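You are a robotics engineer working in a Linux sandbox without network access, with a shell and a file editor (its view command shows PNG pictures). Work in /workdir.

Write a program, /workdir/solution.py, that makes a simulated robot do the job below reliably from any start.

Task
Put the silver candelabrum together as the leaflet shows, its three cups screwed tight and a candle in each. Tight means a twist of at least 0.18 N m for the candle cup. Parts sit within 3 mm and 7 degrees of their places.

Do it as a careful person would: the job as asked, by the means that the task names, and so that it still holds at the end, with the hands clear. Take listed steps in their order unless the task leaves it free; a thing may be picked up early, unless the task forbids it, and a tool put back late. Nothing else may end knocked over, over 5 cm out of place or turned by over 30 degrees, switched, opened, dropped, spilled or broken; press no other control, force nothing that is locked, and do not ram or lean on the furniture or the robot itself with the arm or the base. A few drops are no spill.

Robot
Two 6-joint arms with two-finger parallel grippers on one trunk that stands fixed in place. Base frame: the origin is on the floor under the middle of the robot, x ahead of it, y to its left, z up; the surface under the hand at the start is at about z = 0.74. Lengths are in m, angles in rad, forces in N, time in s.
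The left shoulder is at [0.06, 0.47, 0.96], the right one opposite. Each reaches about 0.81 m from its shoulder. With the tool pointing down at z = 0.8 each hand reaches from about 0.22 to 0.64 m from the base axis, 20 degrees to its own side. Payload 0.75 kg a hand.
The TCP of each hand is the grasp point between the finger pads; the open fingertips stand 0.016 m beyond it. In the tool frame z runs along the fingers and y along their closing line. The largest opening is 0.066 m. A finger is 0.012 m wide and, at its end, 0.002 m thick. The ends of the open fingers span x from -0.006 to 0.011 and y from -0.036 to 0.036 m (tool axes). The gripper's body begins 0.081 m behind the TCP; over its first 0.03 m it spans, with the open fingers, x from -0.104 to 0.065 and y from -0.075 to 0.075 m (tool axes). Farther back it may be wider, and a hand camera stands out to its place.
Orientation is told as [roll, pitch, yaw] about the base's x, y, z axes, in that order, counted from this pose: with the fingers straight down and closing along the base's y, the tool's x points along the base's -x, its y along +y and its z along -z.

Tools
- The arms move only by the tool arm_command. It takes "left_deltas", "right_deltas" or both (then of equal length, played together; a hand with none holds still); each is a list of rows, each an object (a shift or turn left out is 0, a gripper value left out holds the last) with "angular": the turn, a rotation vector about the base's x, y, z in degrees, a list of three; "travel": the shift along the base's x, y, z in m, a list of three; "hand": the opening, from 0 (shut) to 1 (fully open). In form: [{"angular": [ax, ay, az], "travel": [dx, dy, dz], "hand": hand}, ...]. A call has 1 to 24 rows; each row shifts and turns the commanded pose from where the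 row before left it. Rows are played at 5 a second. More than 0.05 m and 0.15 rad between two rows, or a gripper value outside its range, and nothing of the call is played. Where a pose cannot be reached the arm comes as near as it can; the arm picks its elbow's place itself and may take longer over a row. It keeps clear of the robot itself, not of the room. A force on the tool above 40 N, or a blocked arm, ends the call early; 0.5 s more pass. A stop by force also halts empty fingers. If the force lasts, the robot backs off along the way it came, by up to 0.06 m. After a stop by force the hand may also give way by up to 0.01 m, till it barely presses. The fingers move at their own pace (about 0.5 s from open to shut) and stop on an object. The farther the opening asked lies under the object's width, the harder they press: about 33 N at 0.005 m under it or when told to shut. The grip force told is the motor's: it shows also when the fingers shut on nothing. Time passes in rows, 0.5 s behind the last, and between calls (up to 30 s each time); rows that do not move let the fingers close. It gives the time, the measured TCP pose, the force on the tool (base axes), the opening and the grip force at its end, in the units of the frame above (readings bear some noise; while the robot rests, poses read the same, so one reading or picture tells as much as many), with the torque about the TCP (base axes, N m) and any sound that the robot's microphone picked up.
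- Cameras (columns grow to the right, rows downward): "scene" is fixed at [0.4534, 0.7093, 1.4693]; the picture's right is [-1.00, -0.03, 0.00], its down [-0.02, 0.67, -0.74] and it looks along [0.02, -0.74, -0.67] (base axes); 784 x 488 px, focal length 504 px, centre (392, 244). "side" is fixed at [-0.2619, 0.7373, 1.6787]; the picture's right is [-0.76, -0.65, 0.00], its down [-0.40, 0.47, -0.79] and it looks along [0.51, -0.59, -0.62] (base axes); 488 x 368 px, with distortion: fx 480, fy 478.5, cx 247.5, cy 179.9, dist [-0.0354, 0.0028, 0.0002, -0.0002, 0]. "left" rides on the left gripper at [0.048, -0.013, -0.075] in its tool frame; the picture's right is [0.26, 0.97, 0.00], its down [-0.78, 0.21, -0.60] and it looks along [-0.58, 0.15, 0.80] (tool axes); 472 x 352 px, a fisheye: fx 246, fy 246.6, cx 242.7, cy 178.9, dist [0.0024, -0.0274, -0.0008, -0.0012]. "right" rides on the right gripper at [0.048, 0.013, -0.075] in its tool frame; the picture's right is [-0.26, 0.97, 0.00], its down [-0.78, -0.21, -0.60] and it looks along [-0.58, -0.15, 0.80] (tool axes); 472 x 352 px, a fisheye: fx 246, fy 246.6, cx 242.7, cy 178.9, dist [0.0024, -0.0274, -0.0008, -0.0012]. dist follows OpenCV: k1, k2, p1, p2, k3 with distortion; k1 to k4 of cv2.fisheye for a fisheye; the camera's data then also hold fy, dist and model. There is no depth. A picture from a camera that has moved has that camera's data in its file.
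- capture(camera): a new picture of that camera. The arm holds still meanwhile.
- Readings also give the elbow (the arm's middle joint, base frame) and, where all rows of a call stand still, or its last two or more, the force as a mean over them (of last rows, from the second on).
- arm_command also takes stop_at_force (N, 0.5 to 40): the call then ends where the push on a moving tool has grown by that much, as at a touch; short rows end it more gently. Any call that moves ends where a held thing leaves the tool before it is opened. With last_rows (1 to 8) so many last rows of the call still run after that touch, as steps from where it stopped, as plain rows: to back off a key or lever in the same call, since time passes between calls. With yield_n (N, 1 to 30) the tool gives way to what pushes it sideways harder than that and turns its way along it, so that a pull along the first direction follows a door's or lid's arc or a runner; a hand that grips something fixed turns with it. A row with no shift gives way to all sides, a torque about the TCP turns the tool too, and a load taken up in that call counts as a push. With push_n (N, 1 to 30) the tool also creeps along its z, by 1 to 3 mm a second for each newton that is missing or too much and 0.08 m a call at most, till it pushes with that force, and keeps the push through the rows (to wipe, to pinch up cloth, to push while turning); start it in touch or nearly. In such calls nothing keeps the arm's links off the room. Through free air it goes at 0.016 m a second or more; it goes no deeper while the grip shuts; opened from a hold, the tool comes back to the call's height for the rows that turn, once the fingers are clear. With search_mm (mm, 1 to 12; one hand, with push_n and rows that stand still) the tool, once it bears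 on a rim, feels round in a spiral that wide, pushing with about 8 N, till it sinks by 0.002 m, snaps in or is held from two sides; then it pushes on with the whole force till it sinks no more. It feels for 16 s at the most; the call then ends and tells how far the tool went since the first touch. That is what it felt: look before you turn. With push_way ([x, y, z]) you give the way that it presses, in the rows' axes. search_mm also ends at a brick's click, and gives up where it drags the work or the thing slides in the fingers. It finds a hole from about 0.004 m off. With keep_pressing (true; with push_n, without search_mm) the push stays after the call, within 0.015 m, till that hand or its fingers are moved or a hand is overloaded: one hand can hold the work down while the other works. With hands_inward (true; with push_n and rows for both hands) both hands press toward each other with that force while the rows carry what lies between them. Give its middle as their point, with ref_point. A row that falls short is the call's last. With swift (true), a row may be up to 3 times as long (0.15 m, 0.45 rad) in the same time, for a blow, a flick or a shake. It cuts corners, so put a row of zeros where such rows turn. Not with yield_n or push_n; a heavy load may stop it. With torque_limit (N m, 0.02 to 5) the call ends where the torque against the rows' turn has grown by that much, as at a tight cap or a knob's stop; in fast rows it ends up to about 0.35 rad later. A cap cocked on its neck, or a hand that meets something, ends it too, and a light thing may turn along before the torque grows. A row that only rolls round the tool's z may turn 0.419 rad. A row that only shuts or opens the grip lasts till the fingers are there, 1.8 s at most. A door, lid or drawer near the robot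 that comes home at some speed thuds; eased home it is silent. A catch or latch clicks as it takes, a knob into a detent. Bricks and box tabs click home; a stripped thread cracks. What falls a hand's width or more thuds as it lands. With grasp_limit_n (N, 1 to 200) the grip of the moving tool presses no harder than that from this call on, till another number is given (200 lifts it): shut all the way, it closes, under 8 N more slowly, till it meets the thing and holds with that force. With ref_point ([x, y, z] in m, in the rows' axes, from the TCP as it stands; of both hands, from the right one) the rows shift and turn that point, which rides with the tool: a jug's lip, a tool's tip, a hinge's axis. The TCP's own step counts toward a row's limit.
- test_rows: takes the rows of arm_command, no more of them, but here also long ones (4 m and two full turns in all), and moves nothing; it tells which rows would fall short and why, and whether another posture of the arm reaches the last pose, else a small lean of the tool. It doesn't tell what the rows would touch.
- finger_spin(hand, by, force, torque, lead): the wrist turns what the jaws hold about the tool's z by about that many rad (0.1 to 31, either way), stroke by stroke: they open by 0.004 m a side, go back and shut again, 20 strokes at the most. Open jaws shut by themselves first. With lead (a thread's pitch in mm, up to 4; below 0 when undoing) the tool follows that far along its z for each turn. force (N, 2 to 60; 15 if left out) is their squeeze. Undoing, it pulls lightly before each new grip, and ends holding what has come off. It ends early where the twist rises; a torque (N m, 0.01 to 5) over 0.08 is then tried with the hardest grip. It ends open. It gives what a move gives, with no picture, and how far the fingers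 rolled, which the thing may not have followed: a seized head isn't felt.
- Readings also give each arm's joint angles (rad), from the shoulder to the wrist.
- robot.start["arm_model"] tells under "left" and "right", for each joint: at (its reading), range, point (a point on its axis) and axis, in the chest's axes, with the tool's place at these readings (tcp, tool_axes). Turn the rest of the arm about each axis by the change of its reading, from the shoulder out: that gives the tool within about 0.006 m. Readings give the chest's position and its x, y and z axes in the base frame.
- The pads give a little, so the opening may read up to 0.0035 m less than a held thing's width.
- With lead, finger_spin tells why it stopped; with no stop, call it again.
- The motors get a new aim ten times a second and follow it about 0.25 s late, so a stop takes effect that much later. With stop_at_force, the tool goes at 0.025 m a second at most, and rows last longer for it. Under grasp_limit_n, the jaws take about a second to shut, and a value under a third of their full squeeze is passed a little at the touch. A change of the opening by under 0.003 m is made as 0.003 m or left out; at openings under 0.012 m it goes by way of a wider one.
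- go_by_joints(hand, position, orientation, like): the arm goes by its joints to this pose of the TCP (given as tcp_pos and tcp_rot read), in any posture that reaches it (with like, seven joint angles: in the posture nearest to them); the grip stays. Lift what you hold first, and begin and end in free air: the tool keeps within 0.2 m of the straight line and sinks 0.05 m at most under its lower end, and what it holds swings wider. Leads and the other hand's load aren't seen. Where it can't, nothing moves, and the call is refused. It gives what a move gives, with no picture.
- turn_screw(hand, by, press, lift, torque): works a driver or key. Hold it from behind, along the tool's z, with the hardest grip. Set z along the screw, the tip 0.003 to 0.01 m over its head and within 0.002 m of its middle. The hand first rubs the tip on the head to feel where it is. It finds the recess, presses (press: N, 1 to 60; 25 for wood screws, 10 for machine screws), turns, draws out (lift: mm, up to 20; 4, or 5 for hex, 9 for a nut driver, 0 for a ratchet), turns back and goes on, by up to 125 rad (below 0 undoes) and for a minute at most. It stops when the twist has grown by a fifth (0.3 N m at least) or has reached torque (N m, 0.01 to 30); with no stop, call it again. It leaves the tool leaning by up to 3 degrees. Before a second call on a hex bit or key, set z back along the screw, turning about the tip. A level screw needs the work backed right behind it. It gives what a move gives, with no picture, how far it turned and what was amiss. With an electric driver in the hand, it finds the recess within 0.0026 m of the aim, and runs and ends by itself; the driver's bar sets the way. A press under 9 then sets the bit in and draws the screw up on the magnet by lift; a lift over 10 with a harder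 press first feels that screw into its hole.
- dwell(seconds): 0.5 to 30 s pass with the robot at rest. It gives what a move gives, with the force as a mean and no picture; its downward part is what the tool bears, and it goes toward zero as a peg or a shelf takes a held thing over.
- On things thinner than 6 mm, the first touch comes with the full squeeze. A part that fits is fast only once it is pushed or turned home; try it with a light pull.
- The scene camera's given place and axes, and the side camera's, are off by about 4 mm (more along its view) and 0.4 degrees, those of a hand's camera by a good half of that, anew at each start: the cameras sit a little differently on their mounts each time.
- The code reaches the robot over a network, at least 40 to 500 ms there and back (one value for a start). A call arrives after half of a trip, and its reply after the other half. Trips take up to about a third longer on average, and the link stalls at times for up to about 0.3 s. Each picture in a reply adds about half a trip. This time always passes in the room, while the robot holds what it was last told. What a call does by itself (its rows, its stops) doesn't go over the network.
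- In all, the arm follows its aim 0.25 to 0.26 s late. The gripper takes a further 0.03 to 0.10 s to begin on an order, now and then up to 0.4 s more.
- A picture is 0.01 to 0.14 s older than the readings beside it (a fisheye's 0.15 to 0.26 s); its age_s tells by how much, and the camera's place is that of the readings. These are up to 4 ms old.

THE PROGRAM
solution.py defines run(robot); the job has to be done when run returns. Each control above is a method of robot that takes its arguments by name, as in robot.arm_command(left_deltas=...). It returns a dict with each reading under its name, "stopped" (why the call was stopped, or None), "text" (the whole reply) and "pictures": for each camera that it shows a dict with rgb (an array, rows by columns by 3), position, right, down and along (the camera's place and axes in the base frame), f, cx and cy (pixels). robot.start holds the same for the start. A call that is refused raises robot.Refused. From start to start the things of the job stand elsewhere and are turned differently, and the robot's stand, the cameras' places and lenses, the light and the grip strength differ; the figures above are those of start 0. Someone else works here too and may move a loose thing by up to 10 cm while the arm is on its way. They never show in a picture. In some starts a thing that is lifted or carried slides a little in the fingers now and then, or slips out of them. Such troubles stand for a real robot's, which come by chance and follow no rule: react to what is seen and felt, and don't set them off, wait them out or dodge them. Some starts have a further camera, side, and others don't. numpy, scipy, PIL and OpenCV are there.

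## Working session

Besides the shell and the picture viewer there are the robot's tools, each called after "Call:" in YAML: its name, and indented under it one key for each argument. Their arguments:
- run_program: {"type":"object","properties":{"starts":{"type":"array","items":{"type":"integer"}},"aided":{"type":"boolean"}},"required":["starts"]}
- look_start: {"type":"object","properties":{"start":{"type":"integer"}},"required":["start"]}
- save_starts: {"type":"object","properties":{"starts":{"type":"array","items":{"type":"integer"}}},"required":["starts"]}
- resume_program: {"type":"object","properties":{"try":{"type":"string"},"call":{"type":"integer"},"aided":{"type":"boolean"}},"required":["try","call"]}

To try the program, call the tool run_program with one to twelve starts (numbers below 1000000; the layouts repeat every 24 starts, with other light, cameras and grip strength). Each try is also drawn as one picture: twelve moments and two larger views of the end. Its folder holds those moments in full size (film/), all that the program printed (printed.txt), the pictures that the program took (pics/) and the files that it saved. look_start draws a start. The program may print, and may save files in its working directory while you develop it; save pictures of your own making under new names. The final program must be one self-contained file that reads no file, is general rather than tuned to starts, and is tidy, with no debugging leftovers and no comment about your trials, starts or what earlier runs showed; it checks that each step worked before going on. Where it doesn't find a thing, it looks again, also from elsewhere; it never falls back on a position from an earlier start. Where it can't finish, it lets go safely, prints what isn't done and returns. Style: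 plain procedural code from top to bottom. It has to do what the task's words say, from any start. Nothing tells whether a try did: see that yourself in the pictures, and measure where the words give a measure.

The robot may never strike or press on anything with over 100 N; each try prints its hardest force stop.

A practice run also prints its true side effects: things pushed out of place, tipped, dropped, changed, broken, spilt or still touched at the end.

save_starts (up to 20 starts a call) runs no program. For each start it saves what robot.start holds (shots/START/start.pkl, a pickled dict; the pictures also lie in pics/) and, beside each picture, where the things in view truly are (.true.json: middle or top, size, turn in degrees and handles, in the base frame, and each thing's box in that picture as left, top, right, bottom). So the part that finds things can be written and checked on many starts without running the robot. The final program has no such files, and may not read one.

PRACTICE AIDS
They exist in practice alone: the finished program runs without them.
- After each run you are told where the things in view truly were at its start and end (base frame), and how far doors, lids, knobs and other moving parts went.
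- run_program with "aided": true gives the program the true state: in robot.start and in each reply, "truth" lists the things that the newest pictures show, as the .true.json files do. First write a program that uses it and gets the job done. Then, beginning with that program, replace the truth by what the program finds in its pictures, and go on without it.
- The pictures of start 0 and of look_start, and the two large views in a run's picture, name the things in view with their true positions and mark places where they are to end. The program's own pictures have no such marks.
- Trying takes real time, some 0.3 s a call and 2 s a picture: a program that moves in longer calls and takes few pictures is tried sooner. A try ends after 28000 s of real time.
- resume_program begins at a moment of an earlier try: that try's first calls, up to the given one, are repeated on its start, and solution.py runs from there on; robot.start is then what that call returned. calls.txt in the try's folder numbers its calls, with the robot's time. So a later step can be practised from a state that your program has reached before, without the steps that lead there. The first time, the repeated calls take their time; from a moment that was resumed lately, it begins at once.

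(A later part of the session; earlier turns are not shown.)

```bash
cd /workdir; cat dev/src/i_plan.py
```

```text
# ---------------------------------------------------------------- planning

ORDER = ("collar", "stem", "knop", "branch", "riser", "pan", "cup", "nozzle", "candle")
TRIPLE = ORDER[5:]
# Heights over the foot's underside: where a part ends on the middle socket, and where it begins to slide on.
SEAT = {"collar": 0.026, "stem": 0.042, "knop": 0.090, "branch": 0.117, "riser": 0.126, "pan": 0.152, "cup": 0.154,
        "nozzle": 0.174, "candle": 0.168}
ROD_TOP = 0.1635
MOUTH = dict.fromkeys(ORDER, ROD_TOP) | {"branch": 0.1725, "nozzle": 0.190, "candle": 0.196}
OUTER_DROP = 0.022
# Where a part is gripped: the height on its axis, the place for it on the pads (x and z), and its width there.
GRIP = {"foot": (0.07, 0.003, 0.002, 0.006), "collar": (0.011, 0.003, 0.008, 0.036), "stem": (0.019, 0.003, 0.006, 0.038),
        "knop": (0.0105, 0.003, 0.008, 0.032), "branch": (0.0, 0.003, 0.008, 0.025), "riser": (0.014, 0.003, 0.008, 0.024),
        "pan": (0.0095, 0.003, 0.008, 0.053), "cup": (0.022, 0.0005, 0.007, 0.034), "nozzle": (0.0195, 0.003, 0.008, 0.040),
        "candle": (0.045, 0.003, 0.004, 0.020)}
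# Parts that are turned over by letting them go on edge, at this tilt in degrees.
TIPPED = {"pan": 80, "nozzle": 84}
HOVER = 0.035
LANE = 0.073
SWEEP = 0.15
HEADINGS = np.radians(np.arange(0, 360, 15))


def sockets(kind):
    return (0, 1, 2) if kind in TRIPLE else (0,)


def socket_places(site, heading):
    """Where each socket's heights are counted from."""
    along = SPAN * rot_z(heading)[:, 0]
    return [spot(site, TABLE), spot(site, TABLE - OUTER_DROP) + along, spot(site, TABLE - OUTER_DROP) - along]


def set_sockets(site, heading):
    state.update(heading=heading, sockets=socket_places(site, heading))


def seated(kind, index):
    axes = rot_z(state["heading"]) if kind == "branch" else np.eye(3)
    return {"kind": kind, "p": state["sockets"][index] + UP * SEAT[kind], "axes": axes}


def world_now(*without):
    parts = [part for part in state["loose"] + [state["foot"]] if not any(part is w for w in without)]
    return all_posts(parts + [seated(*place) for place in state["done"]])


def world_then(kind, index, part):
    """The obstacles at the time when a part is due on a socket."""
    stage = ORDER.index(kind)
    built = [seated(k, i) for k in ORDER[:stage + 1] for i in sockets(k) if (k, i) != (kind, index)]
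    loose_parts = [p for p in state["loose"] if p is not part and ORDER.index(p["kind"]) >= stage]
    return all_posts(built + loose_parts + [dict(state["foot"], p=state["sockets"][0])])


def settled(kind, xy, axes):
    """A part that was let go in some attitude, at the nearest tilt at which it can rest."""
    x, y, z = axes[:, 2]
    tilt = np.radians(min(RESTS[kind], key=lambda rest: abs(np.radians(rest) - np.arccos(np.clip(z, -1, 1)))))
    p, axes = resting(kind, xy, np.arctan2(y, x) * (tilt > 0), tilt)
    return {"kind": kind, "p": p, "axes": axes}


def grips(part):
    """The ways to grip a part: a class, the tool's attitude in the part's axes, the pad point, the width and a cost."""
    kind = part["kind"]
    _, x, z, width = GRIP[kind]
    pad, options = np.array([x, 0, z]), []
    if kind == "branch":
        for azimuth, swing, roll in itertools.product((90, -90), (0, 20, -20, 35, -35), (90, -90)):
            turned = attitude(*np.radians([azimuth + swing, 90, roll]))
            options.append((("faces", azimuth, swing, roll), turned, np.array([x, 0, 0.0205]), 0.018, abs(swing) / 40))
        for azimuth, lean in itertools.product((0, 20, -20, 160, 180, -160), (0, 15, -15, 30)):
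            options.append((("flanks", azimuth, lean), attitude(*np.radians([azimuth, lean])), pad, width, abs(lean) / 30))
    elif upright(part):
        higher = {"cup": 0.008, "candle": 0.014, "riser": 0.005}.get(kind, 0.0)
        for lean, azimuth in itertools.product((0, 20, 35, 45), HEADINGS):
            options.append((("full", lean), attitude(azimuth, np.radians(lean)), pad, width, 0.0))
        for lean, azimuth in itertools.product((35, 40, 45, 50, 55, 60), np.radians(np.arange(-90, 91, 10))):
            turned = part["axes"].T @ attitude(azimuth, np.radians(lean))
            options.append((("tips", lean), turned, np.array([x, 0, 0.0115]) - higher * turned[2], width, 2.5))
    else:
        for lean, azimuth in itertools.product(range(-175, 181, 5), (0, np.pi)):
            options.append((("lying", lean), attitude(azimuth, np.radians(lean)), pad, width, 0.0))
    return options


def strain(q):
    """How awkward a posture is: near a limit, or so stretched that the joints stick."""
    margin = np.minimum(q - JOINT_LOW, JOINT_HIGH - q)
    return float(np.exp(-margin / [0.2, 0.1, 0.3, 0.2, 0.15, 0.3]) @ [1, 2, 3, 0.5, 1.5, 0.3])


def judge(arm, p, axes, width, obstacles, rise, limit=np.inf):
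    """The cost of coming straight down to a pose; infinite if the arm can't, the hand has no room or it passes a limit."""
    joints = [joints_for(arm, p + UP * h, axes) for h in (0, rise)]
    if joints[0] is None or joints[1] is None or np.abs(joints[0] - joints[1]).max() > 0.7:
        return np.inf
    cost = max(map(strain, joints))
    if cost >= limit:
        return np.inf
    room = clearance(arm, np.linspace(*joints, 3), width, obstacles)
    return cost + 2.5 * np.exp(-room / 0.007) + (0.004 / room) ** 2 if room > 0.001 else np.inf


def grasp(part, arm, grip):
    """The tool's pose for a grip on a part, with the fingertips kept off the table, and how the part then sits in it."""
    _, turned, pad, width, _ = grip
    axes, opened = part["axes"] @ turned, min(width + (0.024 if width < 0.01 else 0.015), OPEN)
    p = part["p"] + GRIP[part["kind"]][0] * part["axes"][:, 2] - axes @ pad
    lowest = p[2] + min(((FINGER_TIP + [0, opened / 2, 0]) * [1, side, 1] @ axes[2]).min() for side in (1, -1))
    p = p + axes[:, 2] * min(lowest - TABLE - 0.0014, 0) / max(-axes[2, 2], 0.5)
    return {"arm": arm, "grip": grip, "p": p, "axes": axes, "open": opened,
            "rise": max(0.04, posts(part)[:, 4].max() + 0.018 - lowest),
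            "held": {"kind": part["kind"], "p": (part["p"] - p) @ axes, "axes": turned.T}}


def ways_up(part):
    """Poses that look the same for a fallen part: spun about its axis, and end for end if it is symmetric."""
    if upright(part) or part["kind"] == "branch":
        return [part]
    spins = HEADINGS[:12] if part["axes"][2, 2] < -0.98 else (0, 0.35, -0.35)
    ways = [dict(part, axes=part["axes"] @ rot_z(spin)) for spin in spins]
    if part["kind"] in ("collar", "knop", "riser"):
        ways += [dict(way, p=way["p"] + height(way["kind"]) * way["axes"][:, 2], axes=way["axes"] * [-1, 1, -1]) for way in ways]
    return ways


def has_way(pick, obstacles):
    """Whether the hand can get to a grasp at all."""
    arm = pick["arm"]
    q = joints_for(arm, pick["p"] + UP * pick["rise"], pick["axes"])
    return (clearance(arm, [raised(arm, q, rise) for rise in (0.03, 0.06, 0.1, 0.15)], pick["open"], obstacles) > 0.012
            or route(arm, parking(arm), q, pick["open"], obstacles) is not None)


def pickups(part, obstacles, choices=grips):
    """The cheapest grasp of each class for each arm; one that was already tried on the part at this place costs more."""
    best, tried = {}, [key for place, key in state["tried"] if gap(place, part["p"]) < 0.01]
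    for way, lying in enumerate(ways_up(part)):
        for arm, grip in itertools.product(ARMS, choices(lying)):
            if (lying["axes"] @ grip[1])[2, 2] > -0.5 or gap(part["p"], SHOULDER[arm]) > 0.82:
                continue
            pick, key = dict(grasp(lying, arm, grip), way=way), (arm, grip[0])
            limit, own = best[key]["cost"] if key in best else np.inf, grip[4] + 2 * tried.count(key)
            pick["cost"] = own + judge(arm, pick["p"], pick["axes"], pick["open"], obstacles, pick["rise"], limit - own)
            if pick["cost"] < limit:
                best[key] = pick
    return sorted((pick for pick in best.values() if has_way(pick, obstacles)), key=lambda pick: pick["cost"])


def holding(held, p, axes):
    """The tool's pose that brings a held part to a pose."""
    tool_axes = axes @ held["axes"].T
    return p - tool_axes @ held["p"], tool_axes


def placement(pick, p, axes, obstacles, rise, extra=lambda heading, pose: 0.0):
    """The cheapest heading at which to bring a held part down to a pose. Returns the cost and the part's axes."""
    best = np.inf, axes
    for heading in HEADINGS:
        turned = rot_z(heading) @ axes
        pose = holding(pick["held"], p, turned)
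        cost = judge(pick["arm"], *pose, pick["open"], obstacles, rise, best[0])
        if cost < best[0] and from_posts(pose[0] + UP * rise + in_tool(pick["held"]) @ pose[1].T, obstacles).min() > 0.004:
            best = min(best, (cost + extra(heading, pose), turned), key=lambda option: option[0])
    return best


def heading_cost(site, heading):
    """How hard the outer sockets are to reach with the fingers straight down, should the branch turn a little."""
    cost = 0.0
    for slip in (-0.35, 0, 0.35):
        for place in socket_places(site, heading + slip)[1:]:
            cost += min(np.exp((gap(place, SHOULDER[arm]) - 0.55) / 0.02) + 0.3 * (arm != state["busy"]) for arm in ARMS)
    return float(cost)


def mounting(pick, index, obstacles):
    """The cost of putting a held part on a socket, and the part's axes as it goes on."""
    kind, arm, base = pick["held"]["kind"], pick["arm"], state["sockets"][index]
    lean = np.degrees(np.arccos(np.clip(-pick["held"]["axes"][2, 2], -1, 1)))
    if kind == "cup" and lean > 8:
        return np.inf, np.eye(3)

    def extra(heading, pose):
        if kind == "branch":
            return heading_cost(base, heading)
        if kind == "cup":
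            return 0.3 * abs(joints_for(arm, *pose)[5] + 2.2)
        return 0.02 * abs(lean - 35) if kind in ORDER[:2] else 0.012 * lean

    low = max(SEAT[kind], MOUTH[kind] - 0.02)
    return placement(pick, base + UP * low, np.eye(3), obstacles, MOUTH[kind] + HOVER - low, extra)


def direct(part, index, known):
    """The cheapest way for one arm to take a part straight to a socket; `known` keeps the mountings worked out so far."""
    obstacles = world_then(part["kind"], index, part)
    best = {"total": np.inf}
    for pick in pickups(part, obstacles):
        if pick["cost"] < best["total"]:
            key = index, pick["arm"], pick["grip"][0]
            if key not in known:
                cost, goal = mounting(pick, index, obstacles)
                known[key] = cost, goal @ pick["held"]["axes"].T
            cost, tool_axes = known[key]
            best = min(best, dict(pick, total=pick["cost"] + cost, goal=tool_axes @ pick["held"]["axes"]), key=lambda p: p["total"])
    return best


def assignment(kind):
    """Pair the loose parts of a kind with its empty sockets. Gives (part, socket, plan) in the order of the sockets."""
    parts, known = [p for p in state["loose"] if p["kind"] == kind], {}
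    empty = [i for i in sockets(kind) if (kind, i) not in state["done"]][:len(parts)]
    plans = [{i: direct(part, i, known) for i in empty} for part in parts]

    def cost(k, i):
        return min(plans[k][i]["total"], 20 + gap(parts[k]["p"], state["sockets"][i]))

    order = min(itertools.permutations(range(len(parts)), len(empty)), key=lambda o: sum(map(cost, o, empty)))
    return [(parts[k], i, plans[k][i]) for k, i in zip(order, empty)]


def free_spots(kind, arm, goal_arm, obstacles):
    """Open places on the mat that one arm can reach, those first that suit the other arm too."""
    spots = plane((0.46, 0.0), (0.22, 0.56), 0.01, TABLE).reshape(-1, 3).astype(float)
    size = 0.03 if kind == "branch" else radius(kind)
    apart = np.hypot(*(spots[:, None, :2] - obstacles[:, :2]).T).T - obstacles[:, 2] - 0.02 * (obstacles[:, 4] > 0.8)
    room = np.minimum(apart.min(1), floor_room(spots)) - size
    own, next_one = (np.linalg.norm((spots - SHOULDER[a])[:, :2], axis=1) for a in (arm, goal_arm))
    cost = 3 * np.exp(-room / 0.025) + np.exp((own - 0.66) / 0.03) + ((next_one - 0.44) / 0.14) ** 2 + 99 * (room < 0.008)
    cost[np.linalg.norm((spots - state["sockets"][0])[:, :2], axis=1) < SWEEP + 0.015] = 99
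    found = []
    while len(found) < 10 and cost.min() < 20:
        found.append((cost.min(), spots[cost.argmin()]))
        cost[np.linalg.norm(spots - found[-1][1], axis=1) < 0.035] = 99
    return found


def rest_costs(kind, p, axes, obstacles):
    """For each heading: how cramped a part would be at rest there, and how hard to stand up if it lies."""
    costs = {}
    for heading in HEADINGS:
        part = {"kind": kind, "p": p, "axes": rot_z(heading) @ axes}
        points = in_tool(part)
        room = min(from_posts(points, obstacles).min(), floor_room(points).min())
        costs[heading] = np.exp(-room / 0.015) if room > 0.004 else np.inf
        if room > 0.004 and not upright(part) and kind not in ("branch", "pan"):
            picks = [grasp(part, arm, grip) for arm in ARMS for grip in grips(part) if abs(grip[0][1]) == 45]
            costs[heading] += 2 * min([6] + [judge(k["arm"], k["p"], k["axes"], k["open"], obstacles, k["rise"], 6) for k in picks])
    return costs


def relay_at(part, index, picks, tilt, keep_clear):
    """The best way to put a part down elsewhere with its axis at a tilt."""
    kind, known = part["kind"], {}
    now = world_now(part)
    later = np.r_[now, world_then(kind, index, part), keep_clear]
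    goal_arm = min(ARMS, key=lambda arm: gap(SHOULDER[arm], state["sockets"][index]))
    best = {"total": np.inf}
    for arm in {pick["arm"] for pick in picks}:
        goals = ARMS if (kind in ORDER[:5] or tilt) and arm != goal_arm else (goal_arm,)
        for spot_cost, place in sorted((s for goal in goals for s in free_spots(kind, arm, goal, later)), key=lambda s: s[0]):
            if spot_cost > best["total"] or gap(place, part["p"]) < 0.03 and upright(part):
                continue
            p, axes = resting(kind, place, 0.0, tilt)
            p[2] += 0.008 * (kind in TIPPED and tilt != 0)
            extra = rest_costs(kind, p, axes, now)
            options = [(pick["cost"] + cost, pick, turned) for pick in [k for k in picks if k["arm"] == arm][:26]
                       for cost, turned in [placement(pick, p, axes, now, pick["rise"], lambda heading, _: extra[heading])]]
            cost, pick, turned = min(options, key=lambda option: option[0])
            if spot_cost + cost < best["total"]:
                before = dict(part)
                part.update(p=p, axes=turned)
                onward = 12 + 20 * gap(place, SHOULDER[goal_arm])
                onward = min(onward, direct(part, index, known)["total"]) if upright(part) or kind == "branch" else 0.0
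                part.update(before)
                best = min(best, dict(pick, total=spot_cost + cost + onward, rest=(p, turned)), key=lambda b: b["total"])
    return best


def relay(part, index, keep_clear=NO_POSTS):
    """A grasp and a resting pose that bring a part nearer to going on its socket; None if there is none.

    A fallen part that can't be stood up at once is laid on its side first.
    """
    kind, picks = part["kind"], pickups(part, world_now(part))
    side = TIPPED.get(kind, RESTS[kind][1])
    for tilt in (90,) if kind == "branch" else (0,) if upright(part) else (10 * (kind == "cup"), side, -side):
        plan = relay_at(part, index, picks, np.radians(tilt), keep_clear)
        if plan["total"] < np.inf:
            return plan
    return None


def blockers(part):
    """The loose parts in the way of a part's best grasp, nearest first, and the room that this grasp needs."""
    others = [p for p in state["loose"] if p is not part]
    for pick in pickups(part, world_now(part, *others))[:1]:
        q = joints_for(pick["arm"], pick["p"], pick["axes"])
        lane = [[*(pick["p"] - back * pick["axes"][:, 2])[:2], 0.06, TABLE, 0.8] for back in (0, 0.06, 0.12, 0.18)]
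        near = [p for p in others if clearance(pick["arm"], [q], pick["open"], posts(p)) < min(
            0.006, clearance(pick["arm"], [q], pick["open"], NO_POSTS))]
        return sorted(near, key=lambda p: gap(p["p"], part["p"])), np.array(lane)
    return [], NO_POSTS


def next_relay(part, index, keep_clear=NO_POSTS, depth=3):
    """The part to move next so that a part gets nearer to its socket, and the plan for that; None if there is none."""
    plan = relay(part, index, keep_clear)
    if plan is not None:
        return part, plan
    in_the_way, lane = blockers(part) if depth else ([], NO_POSTS)
    for neighbour in in_the_way:
        move = next_relay(neighbour, 0, np.r_[keep_clear, lane], depth - 1)
        if move is not None:
            return move
    return None


def from_lane(points, start, ends):
    """How far each point is from the line between a start and each end, seen from above."""
    ways, offsets = (ends - start)[:, None, :2], (points - start)[None, :, :2]
    along = np.clip((ways * offsets).sum(2) / ((ways ** 2).sum(2) + 1e-9), 0, 1)
    return np.linalg.norm(offsets - along[..., None] * ways, axis=2)


def choose_site():
    """Where to build: well within one arm's reach, near the other's, with room around and few parts in the foot's way."""
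    foot, parts = spot(state["foot"]["p"], TABLE), state["loose"]
    state["busy"] = min(ARMS, key=lambda arm: sum(gap(p["p"], SHOULDER[arm]) for p in parts if p["kind"] in TRIPLE))
    sites = np.r_[plane((0.4, 0.0), (0.12, 0.3), 0.01, TABLE).reshape(-1, 3), [foot]]
    near, far = (np.linalg.norm((sites - SHOULDER[arm])[:, :2], axis=1) for arm in (state["busy"], other(state["busy"])))
    cost = ((near - 0.47) / 0.035) ** 2 + np.exp((far - 0.63) / 0.03) + np.exp((0.33 - sites[:, 0]) / 0.02)
    cost += 3 * np.exp((0.075 - np.min([floor_room(foot + f * (sites - foot)) for f in np.linspace(0.2, 1, 9)], 0)) / 0.01)
    for pieces in map(posts, parts):
        cost += 0.6 * ((from_lane(pieces[:, :3], foot, sites) - pieces[:, 2]).min(1) < LANE)
        cost += 0.4 * np.exp((pieces[-1, 2] - np.linalg.norm(sites[:, :2] - pieces[-1, :2], axis=1)) / 0.08)
    cost[-1] -= 1.0
    site = sites[cost.argmin()]
    set_sockets(site, min(HEADINGS, key=lambda heading: heading_cost(site, heading)))


def sliding_grips(part):
    """The ways to grip a part for sliding it, in the form of grips: the foot by its rod, the branch by a tube."""
    if part["kind"] == "foot":
        _, x, z, width = GRIP["foot"]
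        return [(("rod", lean, k), attitude(azimuth, np.radians(lean)), np.array([x, 0, z]), width, 0.0)
                for lean in (45, 55) for k, azimuth in enumerate(HEADINGS)]
    options = []
    for side, k, way, lean in itertools.product((1, -1), range(3, 12), (1, -1), (30, 45)):
        before, point, after = np.insert(TUBE[k - 1:k + 2], 1, 0, axis=1) * [side, 1, 1]
        x, y, _ = way * part["axes"] @ (after - before)
        turned = part["axes"].T @ attitude(np.arctan2(y, x), np.radians(lean))
        options.append((("tube", side, lean), turned, np.array([0.003, 0, 0.006]) - point @ turned, 0.011, 0.1 * k))
    return options


def slide_ends(part):
    """The poses to slide a part to, with their costs: the foot to the site, the branch to where its hub can be gripped."""
    if part["kind"] == "foot":
        return [(state["sockets"][0], rot_z(swing), abs(swing) / 2) for swing in (0, -0.5, 0.5)]
    inward = min((spot(SHOULDER[arm] - part["p"], 0) for arm in ARMS), key=np.linalg.norm)
    ends = []
    for distance, aside, swing in itertools.product((0.04, 0.07, 0.1, 0.14), (0, -0.6, 0.6), (0, -0.35, 0.35, -0.7, 0.7)):
        end = dict(part, p=part["p"] + distance * rot_z(aside) @ unit(inward), axes=rot_z(swing) @ part["axes"])
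        if floor_room(in_tool(end)).min() > 0.003:
            ends += [(end["p"], end["axes"], pick["cost"] + 5 * distance + abs(swing)) for pick in pickups(end, NO_POSTS)[:1]]
    return sorted(ends, key=lambda end: end[2])


def plan_slide(part):
    """The best way to slide a part over the mat, with the parts in its way and the room that it needs."""
    others, best = [p for p in state["loose"] if p is not part], {"total": np.inf}
    standing = posts(state["foot"])[2:] if part is state["foot"] else world_now(*state["loose"])
    for pick, (p, axes, cost) in itertools.product(pickups(part, standing, sliding_grips), slide_ends(part)):
        arm, end = pick["arm"], holding(pick["held"], p, axes)
        path = straight_line(arm, (pick["p"], pick["axes"]), end, 0.02) if pick["cost"] + cost < best["total"] else None
        if path is None:
            continue
        swept = all_posts(as_held(arm, pick["held"], q) for q in path)
        cost += pick["cost"] + max(map(strain, path)) + judge(arm, *end, pick["open"], NO_POSTS, pick["rise"])
        cost += 20 * (part["kind"] == "branch" and (floor_room(swept) - swept[:, 2])[len(swept) // 4:].min() < 0)
        if cost < best["total"] and clearance(arm, path, pick["open"], NO_POSTS) > 0.005:
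            lane = swept * [1, 1, 1, 0, 0] + [0, 0, 0.011, TABLE - 0.1, TABLE + 0.1]
            in_the_way = [p for p in others if from_posts(in_tool(p), lane).min() < 0
                          or clearance(arm, path, pick["open"], posts(p)) < 0.008]
            hand = [[*carried(arm, -back * UP, q)[:2], LANE, TABLE, TABLE + 0.03] for q in path for back in (0, 0.07, 0.14)]
            plan = dict(pick, total=cost + 1.5 * len(in_the_way), end=end, in_the_way=in_the_way, lane=np.r_[lane, hand])
            best = min(best, plan, key=lambda option: option["total"])
    return best


def next_slide(part):
    """The slide of a part or, before that, the move of a part in its way; None if neither can be done."""
    plan = plan_slide(part)
    if plan["total"] == np.inf:
        return None
    if not plan["in_the_way"]:
        return part, plan
    return next(filter(None, (next_relay(neighbour, 0, plan["lane"]) for neighbour in plan["in_the_way"])), None)
```

```bash
cd /workdir; cat dev/src/j_act.py
```

```text
# ---------------------------------------------------------------- getting about and looking closely

def travel(arm, goal, width, obstacles, held=None):
    """Take an arm to a posture by a clear way; empty fingers open to a width as it starts."""
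    corners = None if goal is None else route(arm, read_joints(arm), goal, width, obstacles, held)
    if corners is None:
        raise RuntimeError("the " + arm + " arm has no clear way")
    path = [q for a, b in zip(corners, corners[1:]) for q in joint_line(arm, a, b)]
    follow(arm, path, None if held else width, rest=2)


def park(arm):
    if np.abs(read_joints(arm) - parking(arm)).max() > 0.1:
        travel(arm, parking(arm), OPEN, world_now())


def rise_to(arm, z, **options):
    """Lift the tool straight up to a height, or as nearly straight as the arm can."""
    p, axes = tool(arm)
    if z > p[2] + 0.002 and not glide(arm, spot(p, z), axes, 0.012, **options):
        q = read_joints(arm)
        follow(arm, joint_line(arm, q, raised(arm, q, z - p[2]), 0.012), **options)


def look_at(arm, place, obstacles):
    """Two pictures of a place from different sides."""
    options = []
    for azimuth, lean, distance in itertools.product(HEADINGS, (0.1, 0.45), (0.11, 0.14, 0.17)):
        axes = attitude(azimuth, lean)
        q = joints_for(arm, place - axes @ [-0.02, 0, distance], axes)
        if q is not None:
            options.append((strain(q) + 0.3 * np.abs(q - read_joints(arm)).sum() + 20 * distance, azimuth, q))
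    views, used = [], []
    for _, azimuth, q in sorted(options, key=lambda option: option[0]):
        if len(views) < 2 and all(np.cos(azimuth - a) < 0.3 for a in used) and clearance(arm, [q], OPEN, obstacles) > 0.02:
            travel(arm, q, OPEN, obstacles)
            views.append(take_view(arm))
            used.append(azimuth)
    return views


def best_fit(views, kind, poses, freedom):
    """The best of the fits from several starting poses, the first one preferred, and the share of it confirmed."""
    fits = [fit(views, kind, pose, freedom, 0.003, True) for pose in poses]
    merits = [share * min(count / 20, 1) * (0.85 if k else 1) for k, (_, share, count) in enumerate(fits)]
    pose, share, count = fits[int(np.argmax(merits))]
    keep(views, kind, poses[0], pose, share, count)  # dev
    return pose, share * min(count / 20, 1)


def check_grip(pick):
    if abs(opening(pick["arm"]) - pick["width"]) > 0.003:
        raise RuntimeError("the " + pick["held"]["kind"] + " has turned over in the fingers or left them")


def check_hold(pick, views):
    """Correct where the held part sits in the fingers, in case it has slid or swung."""
    check_grip(pick)
    held, local, starts = pick["held"], [], []
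    for view in views:
        p, axes = true_pose(view["arm"], view["q"])
        local.append(dict(view, origin=(view["origin"] - p) @ axes, axes=axes.T @ view["axes"],
                          clear=within_lens(view) if pick["width"] > 0.024 else view["clear"]))
    kind, pinch, shifts = held["kind"], GRIP[held["kind"]][0] * held["axes"][:, 2], shifts_within([0.008, 0, 0.008])
    for swing in np.linspace(-0.6, 0.6, 21):
        p, axes = held["p"] + pinch - rot_y(swing) @ pinch, rot_y(swing) @ held["axes"]
        scores = edge_scores(local, kind, (p, axes), shifts, True) - 8 * np.linalg.norm(shifts, axis=1) - 0.15 * abs(swing)
        starts.append((scores.max(), p + shifts[scores.argmax()], axes))
    poses = [(held["p"], held["axes"])] + [start[1:] for start in sorted(starts, key=lambda start: -start[0])[:4]]
    (p, axes), share = best_fit(local, kind, poses, loose([0.001, 0.0003, 0.001], [0, 0.02, 0], about=pinch))
    note("   hold", mm(p - held["p"]), np.degrees(turn_between(held["axes"], axes)[1]).round(1), round(share, 2))  # dev
    if share > (0.2 if kind == "branch" else 0.27):
        held.update(p=p, axes=axes)


# ---------------------------------------------------------------- taking and setting down

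def doubt(place, complaint):
    """Ask for a new survey, unless the last one was made for this very place and has confirmed it."""
    if not any(np.linalg.norm(place - earlier) < 0.005 for earlier in state["doubted"]):
        state["doubted"].append(place)
        raise RuntimeError(complaint)


def still_there(arm, part):
    """A part as the hand above it sees it."""
    views, kind, offset = [take_view(arm)], part["kind"], 0.0
    if kind == "foot":
        kind, offset = "rod", UP * (ROD_TOP - height("rod"))
    freedom, flanks = resting_freedom(part)
    (p, axes), share = locate(views, kind, (part["p"] + offset, part["axes"]), shifts_within([0.01, 0.01, 0]), freedom, flanks)
    note("   there", mm(p - offset - part["p"]), round(share, 2))  # dev
    if share > (0.3 if upright(part) else 0.22):
        return dict(part, p=p - offset, axes=axes)
    doubt(part["p"], "the " + part["kind"] + " isn't where it was")
    return part


def seize(part, plan):
    """Close the fingers on a part on the table. Returns the grasp as it really is."""
    arm, kind, width = plan["arm"], part["kind"], plan["grip"][3]
    note("take", kind, mm(part["p"]), arm, plan["grip"][0], round(plan["cost"], 1))  # dev
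    state["tried"].append((part["p"], (arm, plan["grip"][0])))
    park(other(arm))
    travel(arm, joints_for(arm, plan["p"] + UP * plan["rise"], plan["axes"], 0.03), plan["open"], world_now())
    seen = ways_up(still_there(arm, part))[plan["way"]]
    pick = grasp(seen, arm, plan["grip"])
    pinch = pick["held"]["p"] + GRIP[kind][0] * pick["held"]["axes"][:, 2]
    come_down(arm, pinch, pick["p"] + pick["axes"] @ pinch, pick["axes"], 0.0008)
    p, axes = tool(arm)
    pick["held"]["p"] += ((pick["p"] + pick["axes"] @ pinch - p) @ axes - pinch) * [1, 0, 1]
    state["open"] = pick["open"]
    gripped = set_fingers(arm, 0, 14 if kind == "candle" else 200)
    note("   gripped", gripped, state["reply"][arm + "_finger_force"])  # dev
    if not max(width - 0.0075, 0.0012) < gripped < width + 0.003:
        raise RuntimeError("the fingers didn't get the " + kind)
    return dict(pick, width=gripped, source=(seen["p"], seen["axes"]))


def take(part, plan):
    """Lift a part off the table; the branch goes higher, since its arms may swing."""
    pick = seize(part, plan)
    state.update(holding=pick, loose=[other_part for other_part in state["loose"] if other_part is not part])
    rise_to(pick["arm"], tool(pick["arm"])[0][2] + pick["rise"] + 0.06 * (part["kind"] == "branch"), rest=2)
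    check_grip(pick)
    return pick


def let_go(pick):
    state["holding"] = None
    set_fingers(pick["arm"], pick["open"], 200)


def set_down(pick, p, axes):
    """Stand or lay the held part on the table. Returns the part at its new place."""
    arm, held, kind = pick["arm"], pick["held"], pick["held"]["kind"]
    note("set down", kind, mm(p))  # dev
    above = holding(held, p + UP * pick["rise"], axes)
    travel(arm, joints_for(arm, *above, 0.03), pick["width"], world_now(), held)
    check_hold(pick, [take_view(arm)])
    come_down(arm, held["p"], p + UP * 0.003, holding(held, p, axes)[1], 0.002)
    ease_to(arm, held["p"], p - UP * 0.0015, 0.003, learn=False)
    part = settled(kind, carried(arm, held["p"]), axes)
    let_go(pick)
    rise_to(arm, above[0][2], rest=2)
    return part


def slide(part, plan):
    """Slide a part over the mat and look where it has got to."""
    arm, kind = plan["arm"], part["kind"]
    pick = seize(part, plan)
    if not glide(arm, *plan["end"], 0.007, learn=False):
        raise RuntimeError("the " + kind + " can't be slid")
    follow(arm, [read_joints(arm)], learn=False)
    moved = as_held(arm, pick["held"])
    part.update(settled(kind, moved["p"], moved["axes"]))
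    let_go(pick)
    rise_to(arm, tool(arm)[0][2] + pick["rise"])
    views = look_at(arm, part["p"], np.r_[world_now(), posts(part) + [0, 0, 0.009, 0, 0]])
    (p, axes), share = locate(views, kind, (part["p"], part["axes"]), shifts_within([0.03, 0.03, 0]), *resting_freedom(part))
    note("   slid to", mm(p), mm(p - part["p"]), round(share, 2))  # dev
    if share < (0.3 if upright(part) else 0.25):
        raise RuntimeError("the " + kind + " isn't where it was slid to")
    part.update(p=spot(p, part["p"][2]), axes=axes)


def move_part(part, plan):
    checkpoint()  # dev
    if "end" in plan:
        slide(part, plan)
    else:
        pick = take(part, plan)
        state["loose"].append(set_down(pick, *plan["rest"]))


# ---------------------------------------------------------------- mounting

def beneath(kind, index):
    """The piece that a part is aimed at, and where it should be."""
    base = state["sockets"][index]
    if kind in ORDER[:5]:
        return "rod", base + UP * (ROD_TOP - height("rod"))
    if kind == "pan" and index:
        return "seat", base + UP * (SEAT["pan"] - 0.013)
    below = ORDER[ORDER.index(kind) - 1]
    return below, base + UP * SEAT[below]


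def socket_seen(index, place):
    """Take note of where a socket was seen: the middle one places the foot, an outer one turns the branch."""
    site = state["sockets"][0]
    if index:
        along = (place - site) * (1 if index == 1 else -1)
        set_sockets(site, np.arctan2(along[1], along[0]))
    else:
        set_sockets(place, state["heading"])
        state["foot"]["p"] = state["sockets"][0]


def sight(pick, index, goal):
    """Look at a socket from the sides and from in front, past the held part. Returns where the part begins to slide on."""
    arm, held, kind = pick["arm"], pick["held"], pick["held"]["kind"]
    obstacles, mouth = world_now(), state["sockets"][index] + UP * MOUTH[kind]
    aside = 0.027 * max(0.0, 1 - np.arccos(np.clip(-held["axes"][2, 2], -1, 1)) / 0.52)
    postures = {}
    for step in sorted(range(-5, 6), key=abs):
        p, axes = holding(held, mouth + UP * HOVER, rot_z(0.2 * step) @ goal)
        q, inner = joints_for(arm, p - aside * axes[:, 0], axes, 0.05 * (step == 0)), postures.get(step - np.sign(step))
        if q is not None and (step == 0 or inner is not None and np.abs(q - inner).max() < 0.6
                              and clearance(arm, [q], pick["width"], obstacles, held) > 0.006):
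            postures[step] = q
    if not postures:
        raise RuntimeError("no room to look at the place for the " + kind)
    pair = max(itertools.product(postures, repeat=2),
               key=lambda s: min(s[1] - s[0], 6) - 0.2 * abs(s[0] + s[1]) - 0.5 * sum(strain(postures[k]) for k in s))
    views = []
    for step in [k for k in dict.fromkeys(pair) if k] + [0]:
        travel(arm, postures[step], pick["width"], obstacles, held)
        views.append(take_view(arm))
    check_hold(pick, views[-2:])
    target, expected = beneath(kind, index)
    depth = 0.009 if index and kind == "pan" else 0.003 if kind == "branch" else 0.0
    shifts = shifts_within([0.004, 0.016, depth] if index else [0.007, 0.007, depth], rot_z(state["heading"]))
    views = [blanked(view, [as_held(arm, held, view["q"])]) for view in views]
    (p, _), share = locate(views, target, (expected, np.eye(3)), shifts, loose([0.002, 0.002, 0.002 if depth else 0.0007]))
    note("   sight", pair, target, mm(p - expected), round(share, 2))  # dev
    if share < 0.22:
        doubt(mouth, "the place for the " + kind + " isn't where it was")
        return mouth
    socket_seen(index, p)
    return mouth + p - expected


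def put_on(pick, index, goal, mouth):
    """Bring the held part onto a socket's mouth and feel it in. Returns whether it went in."""
    arm, held, kind = pick["arm"], pick["held"], pick["held"]["kind"]
    point, (p, axes) = held["p"], holding(held, mouth + UP * 0.028, goal)
    q = joints_for(arm, p, axes, 0.05)
    if q is None or np.abs(q - read_joints(arm)).max() > 0.8:
        raise RuntimeError("the " + kind + " has turned too far in the fingers")
    follow(arm, joint_line(arm, read_joints(arm), q, 0.025))
    come_down(arm, point, mouth + UP * 0.004, axes, 0.0004)
    sinks = 0.0035, 0.008
    if kind == "pan" and index:
        mouth, sinks = spot(mouth, state["sockets"][index][2] + MOUTH[kind]), (0.0145,)
    elif kind == "cup":
        beside = mouth + 0.0055 * axes[:, 1]
        line_up(arm, point, beside, 0.001)
        ease_to(arm, point, beside - UP * 0.004, 0.002, learn=False)
        mouth, sinks = spot(mouth, carried(arm, point)[2]), (0.0011,)
        note("   rim", mm(carried(arm, point) - beside))  # dev
        ease_to(arm, point, beside + UP * 0.004)
        line_up(arm, point, mouth)
    return all(feel_in(arm, point, mouth, sink) for sink in sinks)


def slide_home(pick, index):
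    """Lower a part that is on its socket as far as the hand has room."""
    arm, held, kind = pick["arm"], pick["held"], pick["held"]["kind"]
    obstacles, base = world_now(), state["sockets"][index][2]
    here, (p, axes) = carried(arm, held["p"]), tool(arm)
    low = max(base + MOUTH[kind] - 0.012, base + SEAT[kind])
    for z in np.linspace(low, base + SEAT[kind], int((low - base - SEAT[kind]) / 0.003) + 2):
        q = joints_for(arm, p + UP * (z - here[2]), axes, 0.02)
        if kind not in TRIPLE and (q is None or clearance(arm, [q], pick["open"], obstacles) < 0.002):
            break
        low = z
    while True:
        z = max(low, here[2] - 0.02)
        ease_to(arm, held["p"], spot(here, z), 0.005, learn=False)
        reached = carried(arm, held["p"])[2]
        note("   slid", mm(reached - base - SEAT[kind]), mm(z - base - SEAT[kind]), mm(carried(arm, held["p"]) - here)[:2])  # dev
        if z == low or reached > here[2] - 0.002:
            break
        here = spot(here, reached)
    if kind in ("nozzle", "candle") and reached > low + 0.0015:
        ease_to(arm, held["p"], spot(here, low - 0.008), 0.002, learn=False)
        note("   pressed", mm(carried(arm, held["p"])[2] - low))  # dev


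def find_heading(views):
    """The mounted branch's heading, the one nearest to the last of the two that look alike, and how well it shows."""
    site, guess = state["sockets"][0], state["heading"]
    ends = [index for index in (1, 2) if ("pan", index) in state["done"]]
    if not ends:
        swings = sorted(np.radians(np.arange(-90, 90, 4)), key=abs)
        poses = [(site + UP * SEAT["branch"], rot_z(guess + swing)) for swing in swings]
        (_, axes), share = best_fit(views, "branch", poses, loose([0.0007] * 3, [0.005, 0.02, 0.04], rot_z(guess)))
        return np.arctan2(axes[1, 0], axes[0, 0]), share
    headings, scores = guess + np.radians(np.arange(-90, 90)), 0.0
    play = shifts_within([0.004, 0, 0 if 0 in state["tight"] else 0.008], step=0.002)
    for index in ends:
        shifts = np.concatenate([socket_places(site, h)[index] - state["sockets"][index] + play @ rot_z(h).T for h in headings])
        scores += edge_scores(views, "pan", (seated("pan", index)["p"], np.eye(3)), shifts).reshape(len(headings), -1).max(1)
    note("   pans", np.round(np.sort(scores / len(ends))[[-1, -10, 90]], 2))  # dev
    return headings[scores.argmax()], (scores.max() - np.median(scores)) / len(ends)


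def look_at_branch(arm):
    """Find out where the branch points. Returns how well it shows."""
    site = state["sockets"][0]
    top = max([site[2] + ROD_TOP] + [posts(seated(*place))[:, 4].max() for place in state["done"]])
    rise_to(arm, top + 0.06)
    heading, share = find_heading(look_at(arm, site + UP * SEAT["branch"], np.r_[world_now(), [[*site[:2], 0.13, TABLE, top]]]))
    note("   heading", np.degrees([state["heading"], heading]).round(1), round(share, 2))  # dev
    set_sockets(site, heading)
    return share


def on_seat(views, kind, index):
    """Whether the views show a part on its seat. A screwed cup may have taken its socket along."""
    if kind == "branch":
        return find_heading(views)[1] > 0.22
    place = seated(kind, index)["p"]
    reach = [0.012, 0.012, 0] if kind == "cup" else [0.007, 0.007, 0.008] if kind == "pan" and index else [0.004, 0.004, 0]
    (p, _), share = locate(views, kind, (place, np.eye(3)), shifts_within(reach), loose([0.001, 0.001, 0.002]))
    note("   seated", mm(p - place), round(share, 2))  # dev
    if share > 0.25 and kind == "cup":
        socket_seen(index, p)
    return share > 0.25


def withdraw(pick, index):
    """Let a mounted part go and lift the hand. Returns whether the part is seen on its seat."""
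    arm, kind = pick["arm"], pick["held"]["kind"]
    part = seated(kind, index)
    over_part = tool(arm)[0][2] - carried(arm, pick["held"]["p"])[2]
    let_go(pick)
    if kind == "branch":
        p, axes = tool(arm)
        if pick["grip"][0][0] == "faces" and not glide(arm, p - 0.04 * unit(spot(axes[:, 2], 0)), axes, 0.006):
            command(arm, [{"travel": (-0.008 * unit(spot(axes[:, 2], 0))).tolist()}] * 5)
        return look_at_branch(arm) > 0.22
    rise_to(arm, part["p"][2] + over_part + 0.04, rest=2)
    seen = on_seat([take_view(arm)], kind, index)
    rise_to(arm, max(part["p"][2] + height(kind), state["sockets"][index][2] + ROD_TOP) + 0.04)
    return seen or on_seat(look_at(arm, middle(part), np.r_[world_now(), posts(part)]), kind, index)


def mount(part, index, plan):
    checkpoint()  # dev
    kind, goal = part["kind"], plan["goal"]
    pick = take(part, plan)
    for miss in (0, 0.002, -0.002):
        mouth = sight(pick, index, goal)
        across = np.cross(UP, unit(spot(state["sockets"][index] - state["sockets"][0], 0)))
        if put_on(pick, index, goal, mouth + miss * across):
            break
        rise_to(pick["arm"], tool(pick["arm"])[0][2] + HOVER + 0.008)
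    else:
        raise RuntimeError("the " + kind + " won't go on")
    if kind == "branch":
        set_sockets(state["sockets"][0], np.arctan2(goal[1, 0], goal[0, 0]))
    state["unsure"] = kind, index
    if kind == "cup":
        screw_on(pick, index)
    else:
        slide_home(pick, index)
    if not withdraw(pick, index):
        raise RuntimeError("the " + kind + " isn't to be seen on its seat")
    state["done"].append((kind, index))
    state["unsure"] = None
    if (kind, index) == ("cup", 0):
        look_at_branch(pick["arm"])


# ---------------------------------------------------------------- screwing

WRIST_RANGE = 2.8
# The twist read at the wrist, friction included, at which a cup is tight with a margin.
TIGHT = 0.3
CUP_PAD = np.array([GRIP["cup"][1], 0, GRIP["cup"][2]])
CUP_OPEN = 0.043


def snug(arm):
    """Turn a gripped cup in small steps until it is tight, slips or gets no tighter. Returns the highest twist felt.

    The twist fades once the wrist stands still and its readings are noisy, so it is the mean of two fresh ones.
    """
    readings, felt, width = [0.0], [0.0], opening(arm)
    while read_joints(arm)[5] < WRIST_RANGE and felt[-1] < TIGHT and opening(arm) > max(width - 0.0018, 0.027):
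        roll(arm, 0.07)
        readings.append(state["reply"][arm + "_ft_torque"][2])
        felt.append(np.mean(readings[-2:]))
        note("     snug", round(read_joints(arm)[5], 3), readings[-1], opening(arm), mm(tool(arm)[0]))  # dev
        if felt[-1] < max(felt) - 0.12 or len(readings) > 9 and np.mean(readings[-4:]) < np.mean(readings[-8:-4]) + 0.005:
            break
    return max(felt)


def grip_cup(arm):
    if not 0.029 < set_fingers(arm, 0, 200) < 0.037:
        raise RuntimeError("the cup isn't on its thread")


def bear_down(arm, index):
    """Press the foot onto the mat through the middle cup, so that it doesn't turn along."""
    if not index:
        command(arm, [{"travel": [0, 0, -0.005]}] * 2)


def release_cup(arm):
    if opening(arm) < 0.027:
        raise RuntimeError("the cup has slipped from the fingers")
    follow(arm, [read_joints(arm)], learn=False)
    set_fingers(arm, CUP_OPEN)


def tighten(arm, index, centre, proud, briskly):
    """Turn a cup that stands so far proud of its seat, stroke by stroke, until it is tight. Ends with open fingers."""
    seat, peak, stalls = seated("cup", index)["p"][2], 0.0, 0
    for _ in range(18):
        roll(arm, -WRIST_RANGE - read_joints(arm)[5])
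        target = spot(centre, seat + proud + GRIP["cup"][0])
        if abs(carried(arm, CUP_PAD)[2] - target[2]) > 0.0015:
            ease_to(arm, CUP_PAD, target)
        line_up(arm, CUP_PAD, target, 0.0007)
        grip_cup(arm)
        before = carried(arm, CUP_PAD)
        bear_down(arm, index)
        free = briskly and roll(arm, 2 * WRIST_RANGE, torque_limit=0.09)
        note("   stroke", free, round(read_joints(arm)[5], 2), state["reply"][arm + "_ft_torque"][2], opening(arm), mm(before - target), mm(carried(arm, CUP_PAD) - target))  # dev
        if free:
            centre = (2 * centre + before + carried(arm, CUP_PAD)) / 4
            proud = max(proud - 0.0009, 0.0)
        else:
            bear_down(arm, index)
            peak = max(peak, snug(arm))
            stalls += peak > 0.15
            briskly = not stalls
        release_cup(arm)
        if not free:
            take_over(arm)
        if peak >= TIGHT or stalls == 4:
            break
    if peak < TIGHT - 0.04:
        raise RuntimeError("the cup doesn't get tight")
    state["tight"].add(index)


def screw_on(pick, index):
    """Start a held cup on its thread, turning it about its own axis, and tighten it."""
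    arm, point = pick["arm"], pick["held"]["p"]
    centre = carried(arm, point)
    q = plumb(arm, point, centre - UP * 0.003)
    follow(arm, [trimmed(arm, np.r_[q[:5], angle], point, centre) for angle in np.arange(q[5], WRIST_RANGE, 0.14)], learn=False)
    note("   started", mm(carried(arm, point) - centre), state["reply"][arm + "_ft_torque"][2], opening(arm))  # dev
    state["holding"] = None
    set_fingers(arm, CUP_OPEN)
    tighten(arm, index, centre, 0.0065, True)
    pick["held"].update(p=CUP_PAD + UP * GRIP["cup"][0])


def reach_for_cup(index):
    """Bring the nearer hand's open fingers down round a mounted cup. Returns the arm, the cup's place and how proud it stands."""
    checkpoint()  # dev
    cup, obstacles = seated("cup", index), world_now()
    arm = min(ARMS, key=lambda a: gap(SHOULDER[a], cup["p"]))
    axes = attitude(bearing(arm, cup["p"]), 0.0, -WRIST_RANGE + 0.1)
    target = cup["p"] + UP * GRIP["cup"][0]
    note("reach for cup", index, arm)  # dev
    park(other(arm))
    views = look_at(arm, target, obstacles)
    travel(arm, joints_for(arm, target + UP * 0.05 - axes @ CUP_PAD, axes, 0.05), CUP_OPEN + 0.006, obstacles)
    (p, _), share = locate(views + [take_view(arm)], "cup", (cup["p"] + UP * 0.003, np.eye(3)),
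                           shifts_within([0.008, 0.008, 0.003]), loose([0.002] * 3))
    note("   cup", mm(p - cup["p"]), round(share, 2))  # dev
    if share < 0.22:
        doubt(cup["p"], "the cup isn't where it was")
    proud = float(np.clip(p[2] - cup["p"][2], 0, 0.007))
    come_down(arm, CUP_PAD, spot(p, target[2] + proud), axes, 0.001)
    return arm, p, proud


def retighten(index):
    arm, centre, proud = reach_for_cup(index)
    tighten(arm, index, centre, proud, False)
    look_at_branch(arm)


def square_up():
    """If the branch has swung its bare ends out of reach, turn the candelabrum on by its tight middle cup."""
    for _ in range(3):
        site, heading = state["sockets"][0], state["heading"]
        best = min(HEADINGS, key=lambda h: heading_cost(site, h))
        if 0 not in state["tight"] or len(state["tight"]) == 3 or heading_cost(site, heading) < heading_cost(site, best) + 3:
            return
        arm, _, _ = reach_for_cup(0)
        grip_cup(arm)
        command(arm, [{"travel": [0, 0, 0.003]}] * 2)
        before = read_joints(arm)[5]
        roll(arm, (heading - best) % np.pi, 0.14, torque_limit=0.25)
        note("   turned", np.degrees([heading, best, read_joints(arm)[5] - before]).round(), state["reply"][arm + "_ft_torque"][2])  # dev
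        set_sockets(site, heading - read_joints(arm)[5] + before)
        release_cup(arm)
        take_over(arm)
        rise_to(arm, tool(arm)[0][2] + 0.05)
        if not on_seat(look_at(arm, middle(seated("cup", 0)), world_now()), "cup", 0):
            raise RuntimeError("the candelabrum has moved")
        look_at_branch(arm)
```

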